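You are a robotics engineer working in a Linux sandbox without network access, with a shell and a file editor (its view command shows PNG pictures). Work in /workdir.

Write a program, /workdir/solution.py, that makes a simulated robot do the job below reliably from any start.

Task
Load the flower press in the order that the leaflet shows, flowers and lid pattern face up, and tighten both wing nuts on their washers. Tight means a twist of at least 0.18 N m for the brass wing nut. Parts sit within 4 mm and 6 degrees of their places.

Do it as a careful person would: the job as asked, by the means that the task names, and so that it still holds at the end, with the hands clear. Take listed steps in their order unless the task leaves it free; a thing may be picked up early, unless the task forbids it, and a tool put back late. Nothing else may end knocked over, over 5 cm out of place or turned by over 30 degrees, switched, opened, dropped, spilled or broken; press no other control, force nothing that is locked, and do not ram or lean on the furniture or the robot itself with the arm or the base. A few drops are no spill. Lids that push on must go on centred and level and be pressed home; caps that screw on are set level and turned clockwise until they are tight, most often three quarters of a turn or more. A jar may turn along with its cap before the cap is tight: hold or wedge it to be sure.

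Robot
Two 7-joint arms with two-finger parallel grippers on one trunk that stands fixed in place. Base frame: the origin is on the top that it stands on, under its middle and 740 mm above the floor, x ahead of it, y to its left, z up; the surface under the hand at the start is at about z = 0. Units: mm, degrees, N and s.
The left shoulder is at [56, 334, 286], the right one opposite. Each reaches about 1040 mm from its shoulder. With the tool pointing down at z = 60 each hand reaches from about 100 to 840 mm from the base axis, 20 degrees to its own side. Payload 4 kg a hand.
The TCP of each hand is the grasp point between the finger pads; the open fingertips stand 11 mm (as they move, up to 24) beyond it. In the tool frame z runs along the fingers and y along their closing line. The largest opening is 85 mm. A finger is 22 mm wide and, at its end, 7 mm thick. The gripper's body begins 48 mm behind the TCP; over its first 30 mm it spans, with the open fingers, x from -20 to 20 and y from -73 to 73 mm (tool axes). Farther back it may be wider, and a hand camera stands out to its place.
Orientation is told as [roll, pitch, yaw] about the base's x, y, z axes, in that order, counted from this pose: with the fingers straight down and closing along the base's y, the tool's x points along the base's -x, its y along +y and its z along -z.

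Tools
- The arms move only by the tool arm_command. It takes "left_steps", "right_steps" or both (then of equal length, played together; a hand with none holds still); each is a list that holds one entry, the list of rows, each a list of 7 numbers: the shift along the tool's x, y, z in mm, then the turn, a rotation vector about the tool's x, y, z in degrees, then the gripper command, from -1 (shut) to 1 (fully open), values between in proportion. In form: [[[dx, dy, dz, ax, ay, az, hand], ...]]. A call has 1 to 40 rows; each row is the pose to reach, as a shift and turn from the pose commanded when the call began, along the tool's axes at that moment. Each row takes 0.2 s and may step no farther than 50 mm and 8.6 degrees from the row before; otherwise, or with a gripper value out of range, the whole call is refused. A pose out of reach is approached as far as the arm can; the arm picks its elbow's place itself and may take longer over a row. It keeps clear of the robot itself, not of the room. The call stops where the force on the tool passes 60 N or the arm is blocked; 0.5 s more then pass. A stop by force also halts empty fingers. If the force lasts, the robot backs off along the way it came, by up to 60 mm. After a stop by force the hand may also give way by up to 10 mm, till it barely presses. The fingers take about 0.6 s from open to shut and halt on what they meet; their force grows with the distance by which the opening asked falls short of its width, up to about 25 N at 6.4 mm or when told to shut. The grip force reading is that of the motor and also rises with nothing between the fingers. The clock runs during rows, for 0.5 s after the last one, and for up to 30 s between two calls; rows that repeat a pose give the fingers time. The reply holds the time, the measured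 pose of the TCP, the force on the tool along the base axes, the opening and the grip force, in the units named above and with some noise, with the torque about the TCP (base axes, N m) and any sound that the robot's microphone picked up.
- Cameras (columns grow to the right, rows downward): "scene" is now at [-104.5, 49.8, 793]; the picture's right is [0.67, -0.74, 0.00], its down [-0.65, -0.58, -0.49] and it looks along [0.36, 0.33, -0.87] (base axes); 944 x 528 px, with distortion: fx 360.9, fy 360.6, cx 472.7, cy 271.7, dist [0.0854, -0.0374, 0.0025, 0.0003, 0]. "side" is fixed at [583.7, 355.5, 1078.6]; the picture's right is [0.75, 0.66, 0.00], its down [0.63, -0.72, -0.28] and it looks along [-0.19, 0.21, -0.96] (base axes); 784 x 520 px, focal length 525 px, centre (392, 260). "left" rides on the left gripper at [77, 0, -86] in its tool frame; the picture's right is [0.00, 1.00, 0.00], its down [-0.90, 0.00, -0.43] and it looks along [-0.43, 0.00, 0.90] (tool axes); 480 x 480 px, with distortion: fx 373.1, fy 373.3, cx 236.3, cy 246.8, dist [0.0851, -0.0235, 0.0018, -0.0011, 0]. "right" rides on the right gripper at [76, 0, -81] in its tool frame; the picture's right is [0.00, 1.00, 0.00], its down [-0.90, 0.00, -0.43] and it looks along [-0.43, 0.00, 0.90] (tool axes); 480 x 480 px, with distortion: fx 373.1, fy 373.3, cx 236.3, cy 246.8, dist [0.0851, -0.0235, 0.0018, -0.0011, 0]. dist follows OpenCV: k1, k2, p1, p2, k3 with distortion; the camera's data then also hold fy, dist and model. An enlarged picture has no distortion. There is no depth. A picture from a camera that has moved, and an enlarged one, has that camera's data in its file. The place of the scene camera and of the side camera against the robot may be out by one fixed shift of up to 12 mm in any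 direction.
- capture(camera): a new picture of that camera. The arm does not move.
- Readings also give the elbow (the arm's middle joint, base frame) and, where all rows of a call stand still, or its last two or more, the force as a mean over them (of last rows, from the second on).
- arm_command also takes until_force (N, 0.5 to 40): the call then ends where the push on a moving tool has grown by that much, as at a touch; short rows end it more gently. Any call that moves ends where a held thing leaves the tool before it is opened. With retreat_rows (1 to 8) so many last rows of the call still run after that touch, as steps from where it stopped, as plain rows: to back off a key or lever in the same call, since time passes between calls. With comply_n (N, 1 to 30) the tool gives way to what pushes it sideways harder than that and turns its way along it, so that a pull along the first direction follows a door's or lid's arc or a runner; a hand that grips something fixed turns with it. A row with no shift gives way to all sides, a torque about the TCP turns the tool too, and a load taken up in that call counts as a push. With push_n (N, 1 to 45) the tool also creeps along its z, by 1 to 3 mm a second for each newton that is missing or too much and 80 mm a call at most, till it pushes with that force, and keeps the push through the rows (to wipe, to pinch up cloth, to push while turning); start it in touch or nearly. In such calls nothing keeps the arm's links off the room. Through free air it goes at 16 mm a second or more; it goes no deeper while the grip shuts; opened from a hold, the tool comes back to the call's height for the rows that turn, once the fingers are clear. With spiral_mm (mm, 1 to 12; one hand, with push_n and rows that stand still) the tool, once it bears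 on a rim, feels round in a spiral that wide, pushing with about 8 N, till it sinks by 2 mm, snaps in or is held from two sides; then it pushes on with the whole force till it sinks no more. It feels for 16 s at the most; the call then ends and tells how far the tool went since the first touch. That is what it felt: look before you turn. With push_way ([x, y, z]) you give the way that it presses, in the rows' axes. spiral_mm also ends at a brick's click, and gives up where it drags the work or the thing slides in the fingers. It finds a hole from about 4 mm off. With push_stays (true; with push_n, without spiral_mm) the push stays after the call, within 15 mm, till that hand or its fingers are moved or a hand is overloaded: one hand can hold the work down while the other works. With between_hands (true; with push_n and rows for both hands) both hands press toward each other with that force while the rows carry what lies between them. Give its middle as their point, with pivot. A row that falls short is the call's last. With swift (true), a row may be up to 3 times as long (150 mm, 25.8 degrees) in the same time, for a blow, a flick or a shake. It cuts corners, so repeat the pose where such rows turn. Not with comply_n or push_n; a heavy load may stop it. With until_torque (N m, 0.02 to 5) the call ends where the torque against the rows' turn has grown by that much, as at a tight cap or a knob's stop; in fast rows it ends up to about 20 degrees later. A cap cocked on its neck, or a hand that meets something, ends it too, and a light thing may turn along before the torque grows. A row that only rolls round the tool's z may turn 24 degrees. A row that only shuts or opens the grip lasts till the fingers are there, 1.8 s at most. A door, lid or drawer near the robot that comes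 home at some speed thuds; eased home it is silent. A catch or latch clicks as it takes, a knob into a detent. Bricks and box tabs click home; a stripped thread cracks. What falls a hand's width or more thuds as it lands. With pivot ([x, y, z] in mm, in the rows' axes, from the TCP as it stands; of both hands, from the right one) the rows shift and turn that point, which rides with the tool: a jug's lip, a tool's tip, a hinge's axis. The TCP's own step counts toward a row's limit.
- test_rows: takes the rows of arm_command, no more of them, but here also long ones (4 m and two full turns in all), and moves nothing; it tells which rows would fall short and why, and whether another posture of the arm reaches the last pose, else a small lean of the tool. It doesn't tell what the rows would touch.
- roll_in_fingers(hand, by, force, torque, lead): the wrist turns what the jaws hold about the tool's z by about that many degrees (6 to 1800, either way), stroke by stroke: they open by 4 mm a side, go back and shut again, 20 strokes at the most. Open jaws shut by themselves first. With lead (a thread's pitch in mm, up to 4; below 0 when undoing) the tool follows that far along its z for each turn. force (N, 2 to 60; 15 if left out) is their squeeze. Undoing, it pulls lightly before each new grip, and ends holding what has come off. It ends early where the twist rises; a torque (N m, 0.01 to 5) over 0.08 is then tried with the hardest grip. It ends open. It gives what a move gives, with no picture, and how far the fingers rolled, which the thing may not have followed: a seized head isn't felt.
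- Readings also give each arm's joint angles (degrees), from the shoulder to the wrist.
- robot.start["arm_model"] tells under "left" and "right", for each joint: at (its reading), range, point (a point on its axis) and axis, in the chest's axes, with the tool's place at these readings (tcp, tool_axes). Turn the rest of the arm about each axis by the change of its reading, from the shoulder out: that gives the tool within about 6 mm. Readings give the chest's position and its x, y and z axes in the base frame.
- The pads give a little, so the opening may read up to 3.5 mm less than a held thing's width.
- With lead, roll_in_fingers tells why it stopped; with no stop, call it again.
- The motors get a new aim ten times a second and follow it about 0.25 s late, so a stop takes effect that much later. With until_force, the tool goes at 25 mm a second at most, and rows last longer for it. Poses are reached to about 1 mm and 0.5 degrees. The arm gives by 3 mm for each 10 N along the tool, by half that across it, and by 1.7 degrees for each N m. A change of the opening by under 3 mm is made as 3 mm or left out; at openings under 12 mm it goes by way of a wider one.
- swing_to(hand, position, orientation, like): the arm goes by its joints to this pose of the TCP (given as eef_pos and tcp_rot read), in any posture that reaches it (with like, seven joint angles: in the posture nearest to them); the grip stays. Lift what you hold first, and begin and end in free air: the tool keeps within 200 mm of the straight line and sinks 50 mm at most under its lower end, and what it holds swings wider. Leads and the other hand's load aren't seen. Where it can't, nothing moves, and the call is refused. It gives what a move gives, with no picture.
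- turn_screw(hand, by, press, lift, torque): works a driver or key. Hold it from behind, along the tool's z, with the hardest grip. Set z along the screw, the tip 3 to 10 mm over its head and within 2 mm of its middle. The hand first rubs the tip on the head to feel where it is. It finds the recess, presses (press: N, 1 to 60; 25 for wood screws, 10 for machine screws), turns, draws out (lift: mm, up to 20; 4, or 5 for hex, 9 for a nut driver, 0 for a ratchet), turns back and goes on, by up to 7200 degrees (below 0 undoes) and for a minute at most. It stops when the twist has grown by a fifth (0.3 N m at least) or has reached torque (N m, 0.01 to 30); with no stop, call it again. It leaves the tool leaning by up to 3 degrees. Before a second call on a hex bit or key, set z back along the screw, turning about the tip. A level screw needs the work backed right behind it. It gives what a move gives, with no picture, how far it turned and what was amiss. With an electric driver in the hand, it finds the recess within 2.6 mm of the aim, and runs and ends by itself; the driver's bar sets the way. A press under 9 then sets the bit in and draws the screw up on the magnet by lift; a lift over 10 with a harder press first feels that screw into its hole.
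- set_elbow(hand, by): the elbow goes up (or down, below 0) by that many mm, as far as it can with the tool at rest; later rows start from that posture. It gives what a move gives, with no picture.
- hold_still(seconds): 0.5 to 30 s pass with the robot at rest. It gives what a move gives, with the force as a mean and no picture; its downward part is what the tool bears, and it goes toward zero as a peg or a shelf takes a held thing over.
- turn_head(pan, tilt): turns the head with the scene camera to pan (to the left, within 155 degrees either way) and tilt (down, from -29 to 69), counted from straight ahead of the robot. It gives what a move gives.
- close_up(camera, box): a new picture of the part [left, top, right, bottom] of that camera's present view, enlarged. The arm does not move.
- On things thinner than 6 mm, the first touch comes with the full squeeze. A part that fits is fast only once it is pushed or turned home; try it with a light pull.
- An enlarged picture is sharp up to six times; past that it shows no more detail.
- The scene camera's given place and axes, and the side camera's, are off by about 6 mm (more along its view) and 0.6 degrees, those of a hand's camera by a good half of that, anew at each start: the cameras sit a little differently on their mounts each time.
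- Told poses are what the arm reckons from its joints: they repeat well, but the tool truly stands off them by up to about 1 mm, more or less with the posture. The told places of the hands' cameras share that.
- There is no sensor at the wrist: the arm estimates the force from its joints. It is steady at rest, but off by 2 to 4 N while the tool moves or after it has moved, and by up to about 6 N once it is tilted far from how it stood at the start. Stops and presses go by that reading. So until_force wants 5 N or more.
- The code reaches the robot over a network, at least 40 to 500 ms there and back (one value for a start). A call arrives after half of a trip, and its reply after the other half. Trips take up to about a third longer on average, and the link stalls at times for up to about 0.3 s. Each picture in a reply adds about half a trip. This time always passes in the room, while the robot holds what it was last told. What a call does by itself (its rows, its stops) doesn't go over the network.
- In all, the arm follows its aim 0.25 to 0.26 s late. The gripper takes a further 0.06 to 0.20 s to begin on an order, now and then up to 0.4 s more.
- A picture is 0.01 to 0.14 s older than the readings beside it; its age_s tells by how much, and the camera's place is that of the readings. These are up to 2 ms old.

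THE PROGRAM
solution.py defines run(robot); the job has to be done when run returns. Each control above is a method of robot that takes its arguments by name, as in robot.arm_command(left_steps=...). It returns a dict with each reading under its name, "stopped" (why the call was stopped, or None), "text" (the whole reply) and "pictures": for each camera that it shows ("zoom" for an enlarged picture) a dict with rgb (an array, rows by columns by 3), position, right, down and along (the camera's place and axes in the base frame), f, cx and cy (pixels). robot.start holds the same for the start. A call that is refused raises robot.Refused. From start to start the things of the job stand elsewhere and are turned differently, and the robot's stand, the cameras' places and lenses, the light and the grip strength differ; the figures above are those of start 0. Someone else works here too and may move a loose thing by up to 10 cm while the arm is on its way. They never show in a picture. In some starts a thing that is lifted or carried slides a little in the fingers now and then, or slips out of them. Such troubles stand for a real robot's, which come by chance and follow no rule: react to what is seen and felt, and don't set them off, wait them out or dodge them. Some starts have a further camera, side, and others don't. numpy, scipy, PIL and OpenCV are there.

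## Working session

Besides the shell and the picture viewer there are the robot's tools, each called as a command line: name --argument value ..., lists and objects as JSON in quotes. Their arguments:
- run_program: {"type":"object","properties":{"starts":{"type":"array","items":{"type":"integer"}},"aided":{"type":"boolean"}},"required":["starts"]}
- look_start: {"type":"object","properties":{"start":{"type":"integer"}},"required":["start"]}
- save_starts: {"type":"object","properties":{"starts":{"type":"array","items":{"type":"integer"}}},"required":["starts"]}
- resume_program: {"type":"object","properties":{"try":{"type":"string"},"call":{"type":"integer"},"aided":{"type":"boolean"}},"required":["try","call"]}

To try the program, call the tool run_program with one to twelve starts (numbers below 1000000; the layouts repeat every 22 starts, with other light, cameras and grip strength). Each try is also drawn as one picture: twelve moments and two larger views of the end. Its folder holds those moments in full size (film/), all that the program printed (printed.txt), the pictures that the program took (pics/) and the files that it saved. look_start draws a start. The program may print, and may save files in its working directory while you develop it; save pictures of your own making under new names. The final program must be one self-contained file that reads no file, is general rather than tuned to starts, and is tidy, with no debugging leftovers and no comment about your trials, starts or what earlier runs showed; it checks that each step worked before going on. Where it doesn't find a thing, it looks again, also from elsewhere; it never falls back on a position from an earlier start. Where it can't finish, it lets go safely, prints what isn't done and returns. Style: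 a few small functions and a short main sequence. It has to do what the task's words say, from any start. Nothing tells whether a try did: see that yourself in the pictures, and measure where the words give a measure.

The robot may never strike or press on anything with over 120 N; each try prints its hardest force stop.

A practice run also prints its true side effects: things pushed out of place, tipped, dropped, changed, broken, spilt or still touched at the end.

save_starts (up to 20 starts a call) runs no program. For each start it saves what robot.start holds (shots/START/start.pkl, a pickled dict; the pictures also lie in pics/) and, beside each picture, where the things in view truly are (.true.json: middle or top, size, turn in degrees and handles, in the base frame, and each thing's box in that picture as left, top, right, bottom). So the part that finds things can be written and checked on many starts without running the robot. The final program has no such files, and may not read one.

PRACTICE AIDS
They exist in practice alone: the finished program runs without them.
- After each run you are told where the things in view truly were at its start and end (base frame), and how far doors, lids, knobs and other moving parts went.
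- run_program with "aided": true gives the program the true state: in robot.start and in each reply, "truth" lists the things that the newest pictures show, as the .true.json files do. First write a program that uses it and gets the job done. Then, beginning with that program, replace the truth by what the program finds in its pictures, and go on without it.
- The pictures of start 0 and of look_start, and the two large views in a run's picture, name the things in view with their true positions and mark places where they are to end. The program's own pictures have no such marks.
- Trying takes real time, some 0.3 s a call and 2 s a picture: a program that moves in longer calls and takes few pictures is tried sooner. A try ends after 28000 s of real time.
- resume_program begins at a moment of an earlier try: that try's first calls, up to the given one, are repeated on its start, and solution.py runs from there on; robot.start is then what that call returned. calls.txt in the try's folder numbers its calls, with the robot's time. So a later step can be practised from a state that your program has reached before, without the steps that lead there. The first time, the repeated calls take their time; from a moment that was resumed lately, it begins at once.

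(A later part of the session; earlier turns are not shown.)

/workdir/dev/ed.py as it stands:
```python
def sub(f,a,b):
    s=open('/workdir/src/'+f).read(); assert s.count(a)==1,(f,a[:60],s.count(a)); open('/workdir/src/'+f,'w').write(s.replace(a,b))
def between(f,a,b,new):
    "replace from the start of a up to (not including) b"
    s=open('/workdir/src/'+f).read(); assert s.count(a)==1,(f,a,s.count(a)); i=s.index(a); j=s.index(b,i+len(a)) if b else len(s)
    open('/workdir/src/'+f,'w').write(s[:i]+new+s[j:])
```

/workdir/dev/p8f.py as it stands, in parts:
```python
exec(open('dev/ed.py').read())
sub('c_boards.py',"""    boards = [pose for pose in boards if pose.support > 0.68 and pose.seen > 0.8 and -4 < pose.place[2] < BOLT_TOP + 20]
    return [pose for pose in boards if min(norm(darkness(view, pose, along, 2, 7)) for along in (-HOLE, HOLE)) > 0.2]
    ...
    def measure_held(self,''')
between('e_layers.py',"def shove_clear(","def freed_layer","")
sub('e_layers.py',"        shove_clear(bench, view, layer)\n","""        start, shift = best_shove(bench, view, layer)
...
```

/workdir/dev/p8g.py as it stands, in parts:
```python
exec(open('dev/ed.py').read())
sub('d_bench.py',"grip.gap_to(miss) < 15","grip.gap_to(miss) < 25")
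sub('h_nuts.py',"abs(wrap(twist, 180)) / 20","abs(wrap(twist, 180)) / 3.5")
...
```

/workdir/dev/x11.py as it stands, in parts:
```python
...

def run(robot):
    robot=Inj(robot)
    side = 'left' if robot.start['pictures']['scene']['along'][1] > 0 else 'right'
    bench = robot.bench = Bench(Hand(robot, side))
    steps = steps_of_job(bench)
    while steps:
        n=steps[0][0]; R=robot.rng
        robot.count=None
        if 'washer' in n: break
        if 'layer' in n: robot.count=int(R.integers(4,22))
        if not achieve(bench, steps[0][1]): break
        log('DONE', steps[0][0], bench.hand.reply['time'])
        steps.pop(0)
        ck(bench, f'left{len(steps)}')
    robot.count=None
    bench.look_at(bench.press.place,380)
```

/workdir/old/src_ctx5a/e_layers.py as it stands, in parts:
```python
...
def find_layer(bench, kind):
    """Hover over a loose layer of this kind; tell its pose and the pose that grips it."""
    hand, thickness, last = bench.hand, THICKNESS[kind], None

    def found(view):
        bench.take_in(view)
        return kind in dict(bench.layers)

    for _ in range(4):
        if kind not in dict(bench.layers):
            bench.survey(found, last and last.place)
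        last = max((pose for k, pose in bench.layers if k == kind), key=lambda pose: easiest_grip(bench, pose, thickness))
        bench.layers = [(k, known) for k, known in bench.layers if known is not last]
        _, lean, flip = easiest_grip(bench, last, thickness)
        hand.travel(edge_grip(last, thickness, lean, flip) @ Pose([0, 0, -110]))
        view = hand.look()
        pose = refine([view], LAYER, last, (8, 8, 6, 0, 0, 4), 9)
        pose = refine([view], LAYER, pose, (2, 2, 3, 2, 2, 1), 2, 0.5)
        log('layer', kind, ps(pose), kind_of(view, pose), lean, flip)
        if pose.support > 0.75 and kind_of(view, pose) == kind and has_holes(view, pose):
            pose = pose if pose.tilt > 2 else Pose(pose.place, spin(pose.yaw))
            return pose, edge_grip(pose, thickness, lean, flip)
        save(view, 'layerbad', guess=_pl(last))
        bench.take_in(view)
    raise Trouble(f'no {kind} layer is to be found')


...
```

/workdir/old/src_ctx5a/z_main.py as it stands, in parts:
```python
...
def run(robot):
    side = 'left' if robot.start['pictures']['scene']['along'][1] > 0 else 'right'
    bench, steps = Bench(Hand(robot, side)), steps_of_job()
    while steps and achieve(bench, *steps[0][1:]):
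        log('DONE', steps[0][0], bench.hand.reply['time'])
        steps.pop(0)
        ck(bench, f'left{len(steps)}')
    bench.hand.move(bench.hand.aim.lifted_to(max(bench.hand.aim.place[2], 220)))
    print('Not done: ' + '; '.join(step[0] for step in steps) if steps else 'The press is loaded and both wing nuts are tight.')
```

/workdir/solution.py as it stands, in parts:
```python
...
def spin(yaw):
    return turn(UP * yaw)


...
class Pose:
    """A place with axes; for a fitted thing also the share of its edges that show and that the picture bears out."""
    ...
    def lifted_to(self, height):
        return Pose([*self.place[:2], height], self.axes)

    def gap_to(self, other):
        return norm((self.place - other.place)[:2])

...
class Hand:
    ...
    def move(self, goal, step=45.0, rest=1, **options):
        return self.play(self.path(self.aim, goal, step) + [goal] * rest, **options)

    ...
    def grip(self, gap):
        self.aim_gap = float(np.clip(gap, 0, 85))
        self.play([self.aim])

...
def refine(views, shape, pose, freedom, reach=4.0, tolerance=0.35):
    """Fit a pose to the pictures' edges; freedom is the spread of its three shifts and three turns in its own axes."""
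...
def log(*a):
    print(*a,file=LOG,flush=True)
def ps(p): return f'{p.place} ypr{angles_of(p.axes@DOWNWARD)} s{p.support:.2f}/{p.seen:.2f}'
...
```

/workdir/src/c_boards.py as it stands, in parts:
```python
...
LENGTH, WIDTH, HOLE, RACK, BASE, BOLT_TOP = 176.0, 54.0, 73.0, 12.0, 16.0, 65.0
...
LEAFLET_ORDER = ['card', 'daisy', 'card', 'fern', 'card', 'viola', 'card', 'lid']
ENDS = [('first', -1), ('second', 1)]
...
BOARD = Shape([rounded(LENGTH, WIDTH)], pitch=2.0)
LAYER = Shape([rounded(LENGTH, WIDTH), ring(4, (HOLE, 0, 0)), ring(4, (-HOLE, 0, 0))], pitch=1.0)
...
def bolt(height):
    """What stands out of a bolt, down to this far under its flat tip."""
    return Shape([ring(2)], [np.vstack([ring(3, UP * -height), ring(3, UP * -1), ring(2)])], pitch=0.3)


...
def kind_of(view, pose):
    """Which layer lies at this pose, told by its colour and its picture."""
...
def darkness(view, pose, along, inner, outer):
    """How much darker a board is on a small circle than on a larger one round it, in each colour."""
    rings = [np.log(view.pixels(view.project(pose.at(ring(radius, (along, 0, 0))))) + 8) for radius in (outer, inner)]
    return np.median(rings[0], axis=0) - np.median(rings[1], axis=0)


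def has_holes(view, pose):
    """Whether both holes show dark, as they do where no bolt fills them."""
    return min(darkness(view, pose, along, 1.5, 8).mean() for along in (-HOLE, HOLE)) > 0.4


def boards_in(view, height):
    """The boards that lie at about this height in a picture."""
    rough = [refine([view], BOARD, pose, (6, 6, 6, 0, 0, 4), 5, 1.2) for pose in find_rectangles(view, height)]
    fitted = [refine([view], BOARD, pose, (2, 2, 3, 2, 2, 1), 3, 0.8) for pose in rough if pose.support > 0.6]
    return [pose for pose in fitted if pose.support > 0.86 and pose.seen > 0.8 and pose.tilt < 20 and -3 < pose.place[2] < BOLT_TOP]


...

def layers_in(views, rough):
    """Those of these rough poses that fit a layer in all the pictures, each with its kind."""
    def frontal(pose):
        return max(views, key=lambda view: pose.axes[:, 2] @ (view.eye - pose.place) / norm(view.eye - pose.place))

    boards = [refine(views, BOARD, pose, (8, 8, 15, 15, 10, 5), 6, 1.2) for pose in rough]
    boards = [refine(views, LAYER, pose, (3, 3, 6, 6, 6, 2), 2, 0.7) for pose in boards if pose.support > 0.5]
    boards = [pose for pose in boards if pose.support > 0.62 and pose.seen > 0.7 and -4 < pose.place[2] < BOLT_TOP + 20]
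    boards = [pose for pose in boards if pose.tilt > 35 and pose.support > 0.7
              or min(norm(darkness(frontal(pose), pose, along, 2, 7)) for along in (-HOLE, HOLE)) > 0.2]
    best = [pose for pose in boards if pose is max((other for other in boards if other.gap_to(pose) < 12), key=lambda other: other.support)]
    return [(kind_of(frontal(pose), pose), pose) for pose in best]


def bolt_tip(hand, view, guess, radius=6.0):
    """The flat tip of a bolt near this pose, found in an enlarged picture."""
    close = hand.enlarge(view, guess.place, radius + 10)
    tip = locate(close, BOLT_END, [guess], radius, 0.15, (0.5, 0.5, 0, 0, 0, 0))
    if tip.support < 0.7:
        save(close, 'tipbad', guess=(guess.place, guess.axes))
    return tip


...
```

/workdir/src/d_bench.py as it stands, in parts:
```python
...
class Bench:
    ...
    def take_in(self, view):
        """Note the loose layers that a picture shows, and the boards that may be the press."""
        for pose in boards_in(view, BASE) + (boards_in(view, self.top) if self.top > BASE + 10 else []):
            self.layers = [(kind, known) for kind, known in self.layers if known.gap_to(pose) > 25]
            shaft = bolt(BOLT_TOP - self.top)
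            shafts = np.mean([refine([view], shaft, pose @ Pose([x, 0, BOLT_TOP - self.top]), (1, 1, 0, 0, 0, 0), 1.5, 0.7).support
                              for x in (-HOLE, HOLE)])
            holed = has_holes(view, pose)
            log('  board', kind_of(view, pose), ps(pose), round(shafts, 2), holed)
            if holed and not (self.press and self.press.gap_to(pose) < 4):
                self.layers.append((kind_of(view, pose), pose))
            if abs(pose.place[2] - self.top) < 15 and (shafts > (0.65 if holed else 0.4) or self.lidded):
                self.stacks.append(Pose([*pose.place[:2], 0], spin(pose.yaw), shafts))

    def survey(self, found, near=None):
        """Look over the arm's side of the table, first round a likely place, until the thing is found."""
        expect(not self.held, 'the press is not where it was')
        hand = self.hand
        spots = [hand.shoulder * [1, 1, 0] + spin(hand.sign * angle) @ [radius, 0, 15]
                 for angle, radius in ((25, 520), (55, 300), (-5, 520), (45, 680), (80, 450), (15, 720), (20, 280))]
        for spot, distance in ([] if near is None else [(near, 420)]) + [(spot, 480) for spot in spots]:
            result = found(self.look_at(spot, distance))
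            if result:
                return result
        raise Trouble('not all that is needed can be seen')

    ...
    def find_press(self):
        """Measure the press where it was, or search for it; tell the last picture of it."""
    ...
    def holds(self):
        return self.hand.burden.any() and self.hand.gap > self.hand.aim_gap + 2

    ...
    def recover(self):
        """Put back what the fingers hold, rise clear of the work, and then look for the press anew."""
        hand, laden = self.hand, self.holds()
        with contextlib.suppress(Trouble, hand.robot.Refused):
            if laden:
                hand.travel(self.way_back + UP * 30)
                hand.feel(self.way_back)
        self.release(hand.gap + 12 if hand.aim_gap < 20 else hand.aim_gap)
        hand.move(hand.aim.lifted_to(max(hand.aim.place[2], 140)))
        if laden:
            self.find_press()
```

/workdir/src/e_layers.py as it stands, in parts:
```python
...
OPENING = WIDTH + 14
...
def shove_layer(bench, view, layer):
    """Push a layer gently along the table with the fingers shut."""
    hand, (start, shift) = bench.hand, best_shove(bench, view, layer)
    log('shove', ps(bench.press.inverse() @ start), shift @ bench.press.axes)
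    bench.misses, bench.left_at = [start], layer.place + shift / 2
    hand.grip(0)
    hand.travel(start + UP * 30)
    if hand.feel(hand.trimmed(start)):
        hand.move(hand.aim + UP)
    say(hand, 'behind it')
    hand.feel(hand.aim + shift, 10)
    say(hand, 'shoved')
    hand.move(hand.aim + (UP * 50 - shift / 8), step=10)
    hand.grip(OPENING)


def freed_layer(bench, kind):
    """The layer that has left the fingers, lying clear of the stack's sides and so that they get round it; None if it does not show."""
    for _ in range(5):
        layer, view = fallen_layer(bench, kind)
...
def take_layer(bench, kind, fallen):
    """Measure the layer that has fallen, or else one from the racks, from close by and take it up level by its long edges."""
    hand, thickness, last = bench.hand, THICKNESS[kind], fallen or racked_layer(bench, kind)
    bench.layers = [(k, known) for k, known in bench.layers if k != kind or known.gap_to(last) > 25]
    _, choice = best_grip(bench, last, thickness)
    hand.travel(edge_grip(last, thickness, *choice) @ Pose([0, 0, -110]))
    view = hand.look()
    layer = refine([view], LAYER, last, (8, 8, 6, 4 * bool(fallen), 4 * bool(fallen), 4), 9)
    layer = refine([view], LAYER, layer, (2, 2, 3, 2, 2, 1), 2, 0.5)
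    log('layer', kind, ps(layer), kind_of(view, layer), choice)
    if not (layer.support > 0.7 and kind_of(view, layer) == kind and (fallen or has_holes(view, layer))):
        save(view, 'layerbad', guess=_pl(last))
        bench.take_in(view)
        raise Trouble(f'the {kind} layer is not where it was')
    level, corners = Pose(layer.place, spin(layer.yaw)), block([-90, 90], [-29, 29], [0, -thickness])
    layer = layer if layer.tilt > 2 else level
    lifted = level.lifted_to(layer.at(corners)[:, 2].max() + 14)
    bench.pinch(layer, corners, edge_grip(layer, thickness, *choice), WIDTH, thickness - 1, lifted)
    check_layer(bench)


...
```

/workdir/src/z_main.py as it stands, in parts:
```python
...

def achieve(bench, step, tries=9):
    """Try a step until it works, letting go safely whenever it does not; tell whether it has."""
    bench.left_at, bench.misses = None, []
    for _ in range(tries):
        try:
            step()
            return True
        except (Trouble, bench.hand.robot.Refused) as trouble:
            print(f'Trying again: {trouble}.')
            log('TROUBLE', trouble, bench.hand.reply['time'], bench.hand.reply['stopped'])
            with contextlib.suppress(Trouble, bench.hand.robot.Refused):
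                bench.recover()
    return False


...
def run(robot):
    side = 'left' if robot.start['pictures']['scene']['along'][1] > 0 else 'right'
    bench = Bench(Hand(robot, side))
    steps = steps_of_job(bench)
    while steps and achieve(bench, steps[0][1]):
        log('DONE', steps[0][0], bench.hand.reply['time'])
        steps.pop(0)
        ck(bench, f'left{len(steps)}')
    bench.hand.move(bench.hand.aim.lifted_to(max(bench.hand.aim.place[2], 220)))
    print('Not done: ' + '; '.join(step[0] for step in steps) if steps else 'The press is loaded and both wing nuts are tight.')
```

```bash
cd /workdir; cat > /tmp/e.py <<'E'
exec(open('dev/ed.py').read())
between('c_boards.py','def layers_in(views, rough):','def bolt_tip(','''def layers_in(views, rough):
    """Those of these rough poses that fit a layer's face in all the pictures, each with its kind."""
    def facing(pose, view):
        return pose.axes[:, 2] @ (view.eye - pose.place) / norm(view.eye - pose.place)

    def frontal(pose):
        return max(views, key=partial(facing, pose))

    boards = [refine(views, BOARD, pose, (8, 8, 15, 15, 10, 5), 6, 1.2) for pose in rough]
    boards = [pose for pose in boards if pose.support > 0.5 and min(facing(pose, view) for view in views) > 0.3]
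    boards = [refine(views, LAYER, pose, (3, 3, 6, 6, 6, 2), 2, 0.7) for pose in boards]
    boards = [pose for pose in boards if pose.support > 0.62 and pose.seen > 0.7 and -4 < pose.place[2] < BOLT_TOP + 20]
    boards = [pose for pose in boards if min(norm(darkness(frontal(pose), pose, along, 2, 7)) for along in (-HOLE, HOLE)) > 0.2
              or pose.tilt > 35 and refine(views, BOARD, pose, np.ones(6), 1.5, 0.7).support > 0.83]
    best = [pose for pose in boards if pose is max((other for other in boards if other.gap_to(pose) < 12), key=lambda other: other.support)]
    return [(kind_of(frontal(pose), pose), pose) for pose in best]


''')
sub('c_boards.py','if pose.support > 0.86 and pose.seen > 0.8 and pose.tilt < 20','if pose.support > 0.65 and pose.seen > 0.8 and pose.tilt < 20')
sub('c_boards.py','"""The boards that lie at about this height in a picture."""','"""The boards that lie at about this height in a picture, whole or partly covered."""')
between('d_bench.py','            self.layers = [(kind, known) for kind, known in self.layers if known.gap_to(pose) > 25]','    def survey(','''            shaft, whole, holed = bolt(BOLT_TOP - self.top), pose.support > 0.86, has_holes(view, pose)
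            shafts = np.mean([refine([view], shaft, pose @ Pose([x, 0, BOLT_TOP - self.top]), (1, 1, 0, 0, 0, 0), 1.5, 0.7).support
                              for x in (-HOLE, HOLE)])
            log('  board', kind_of(view, pose), ps(pose), round(shafts, 2), holed)
            self.layers = [(kind, known) for kind, known in self.layers if known.gap_to(pose) > 25 or not whole]
            if whole and holed and not (self.press and self.press.gap_to(pose) < 4):
                self.layers.append((kind_of(view, pose), pose))
            if abs(pose.place[2] - self.top) < 15 and (shafts > (0.4 if whole and not holed else 0.65) or self.lidded):
                self.stacks.append(Pose([*pose.place[:2], 0], spin(pose.yaw), shafts))

''')
sub('d_bench.py','''        hand, laden = self.hand, self.holds()
        with contextlib.suppress(Trouble, hand.robot.Refused):
            if laden:''','''        hand, handled = self.hand, self.held
        with contextlib.suppress(Trouble, hand.robot.Refused):
            if self.holds():''')
sub('d_bench.py','''        if laden:
            self.find_press()''','''        if handled:
            self.find_press()''')
sub('e_layers.py','(8, 8, 6, 4 * bool(fallen), 4 * bool(fallen), 4), 9)','(8, 8, 6, 0, 0, 4), 9)')
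sub('e_layers.py','''    hand.grip(OPENING)


def freed_layer''','''    hand.grip(OPENING)
    with contextlib.suppress(Trouble):
        bench.find_press()


def freed_layer''')
between('z_main.py','def achieve(','def run(','''def achieve(bench, step, tries):
    """Try a step until it works, letting go safely whenever it does not; tell whether it has."""
    bench.left_at, bench.misses = None, []
    for _ in range(tries):
        try:
            step()
            return True
        except (Trouble, bench.hand.robot.Refused) as trouble:
            print(f'Trying again: {trouble}.')
            log('TROUBLE', trouble, bench.hand.reply['time'], bench.hand.reply['stopped'])
            with contextlib.suppress(Trouble, bench.hand.robot.Refused):
                bench.recover()
    return False


def steps_of_job(bench):
    """The name of each step, the step, and how many tries it may have."""
    steps = [('find the press', bench.calibrate, 5)]
    steps += [(f'load layer {k + 1} ({kind})', partial(load_layer, bench, kind), 9) for k, kind in enumerate(LEAFLET_ORDER)]
    steps += [(f'fit the {name} washer', partial(fit_washer, bench, end), 9) for name, end in ENDS]
    for name, end in ENDS:
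        steps += [(f'set on the {name} wing nut', partial(fit_nut, bench, end), 12),
                  (f'tighten the {name} wing nut', partial(tighten_nut, bench, end, []), 4)]
    return steps


''')
sub('z_main.py','achieve(bench, steps[0][1])','achieve(bench, *steps[0][1:])')
sub('z_main.py','''    bench.hand.move(bench.hand.aim.lifted_to(max(bench.hand.aim.place[2], 220)))''','''    with contextlib.suppress(Trouble, robot.Refused):
        bench.hand.move(bench.hand.aim.lifted_to(max(bench.hand.aim.place[2], 220)))''')
E
python /tmp/e.py; sed -i 's/achieve(bench, steps\[0\]\[1\])/achieve(bench, *steps[0][1:])/' dev/x9.py dev/x11.py; python dev/mk.py - ; python -c "import ast;ast.parse(open('solution.py').read())"; grep -n "boards_in" src/*.py; cat dev/mk.py
```

```text
src/c_boards.py:102:def boards_in(view, height):
src/d_bench.py:69:        for pose in boards_in(view, BASE) + (boards_in(view, self.top) if self.top > BASE + 10 else []):
import sys,glob
src=''.join(open(f).read() for f in sorted(glob.glob('/workdir/src/*.py')))+open('/workdir/dev/dbg.py').read()
if len(sys.argv)>2:
    txt=open(f'/workdir/runs/{sys.argv[2]}/ck_{sys.argv[3]}.txt').read()
    src+='STATE='+txt+'\n'
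    import numpy as np
    t=eval(txt)['time']
    calls=[l.split() for l in open(f'/workdir/runs/{sys.argv[2]}/calls.txt') if l[0].isdigit()]
    c=[l for l in calls if l[3]=='hold_still' and abs(float(l[1])-t)<0.6]
    print('resume at',c)
if sys.argv[1]!='-': src+=open(f'/workdir/dev/{sys.argv[1]}.py').read()
open('/workdir/solution.py','w').write(src)
```

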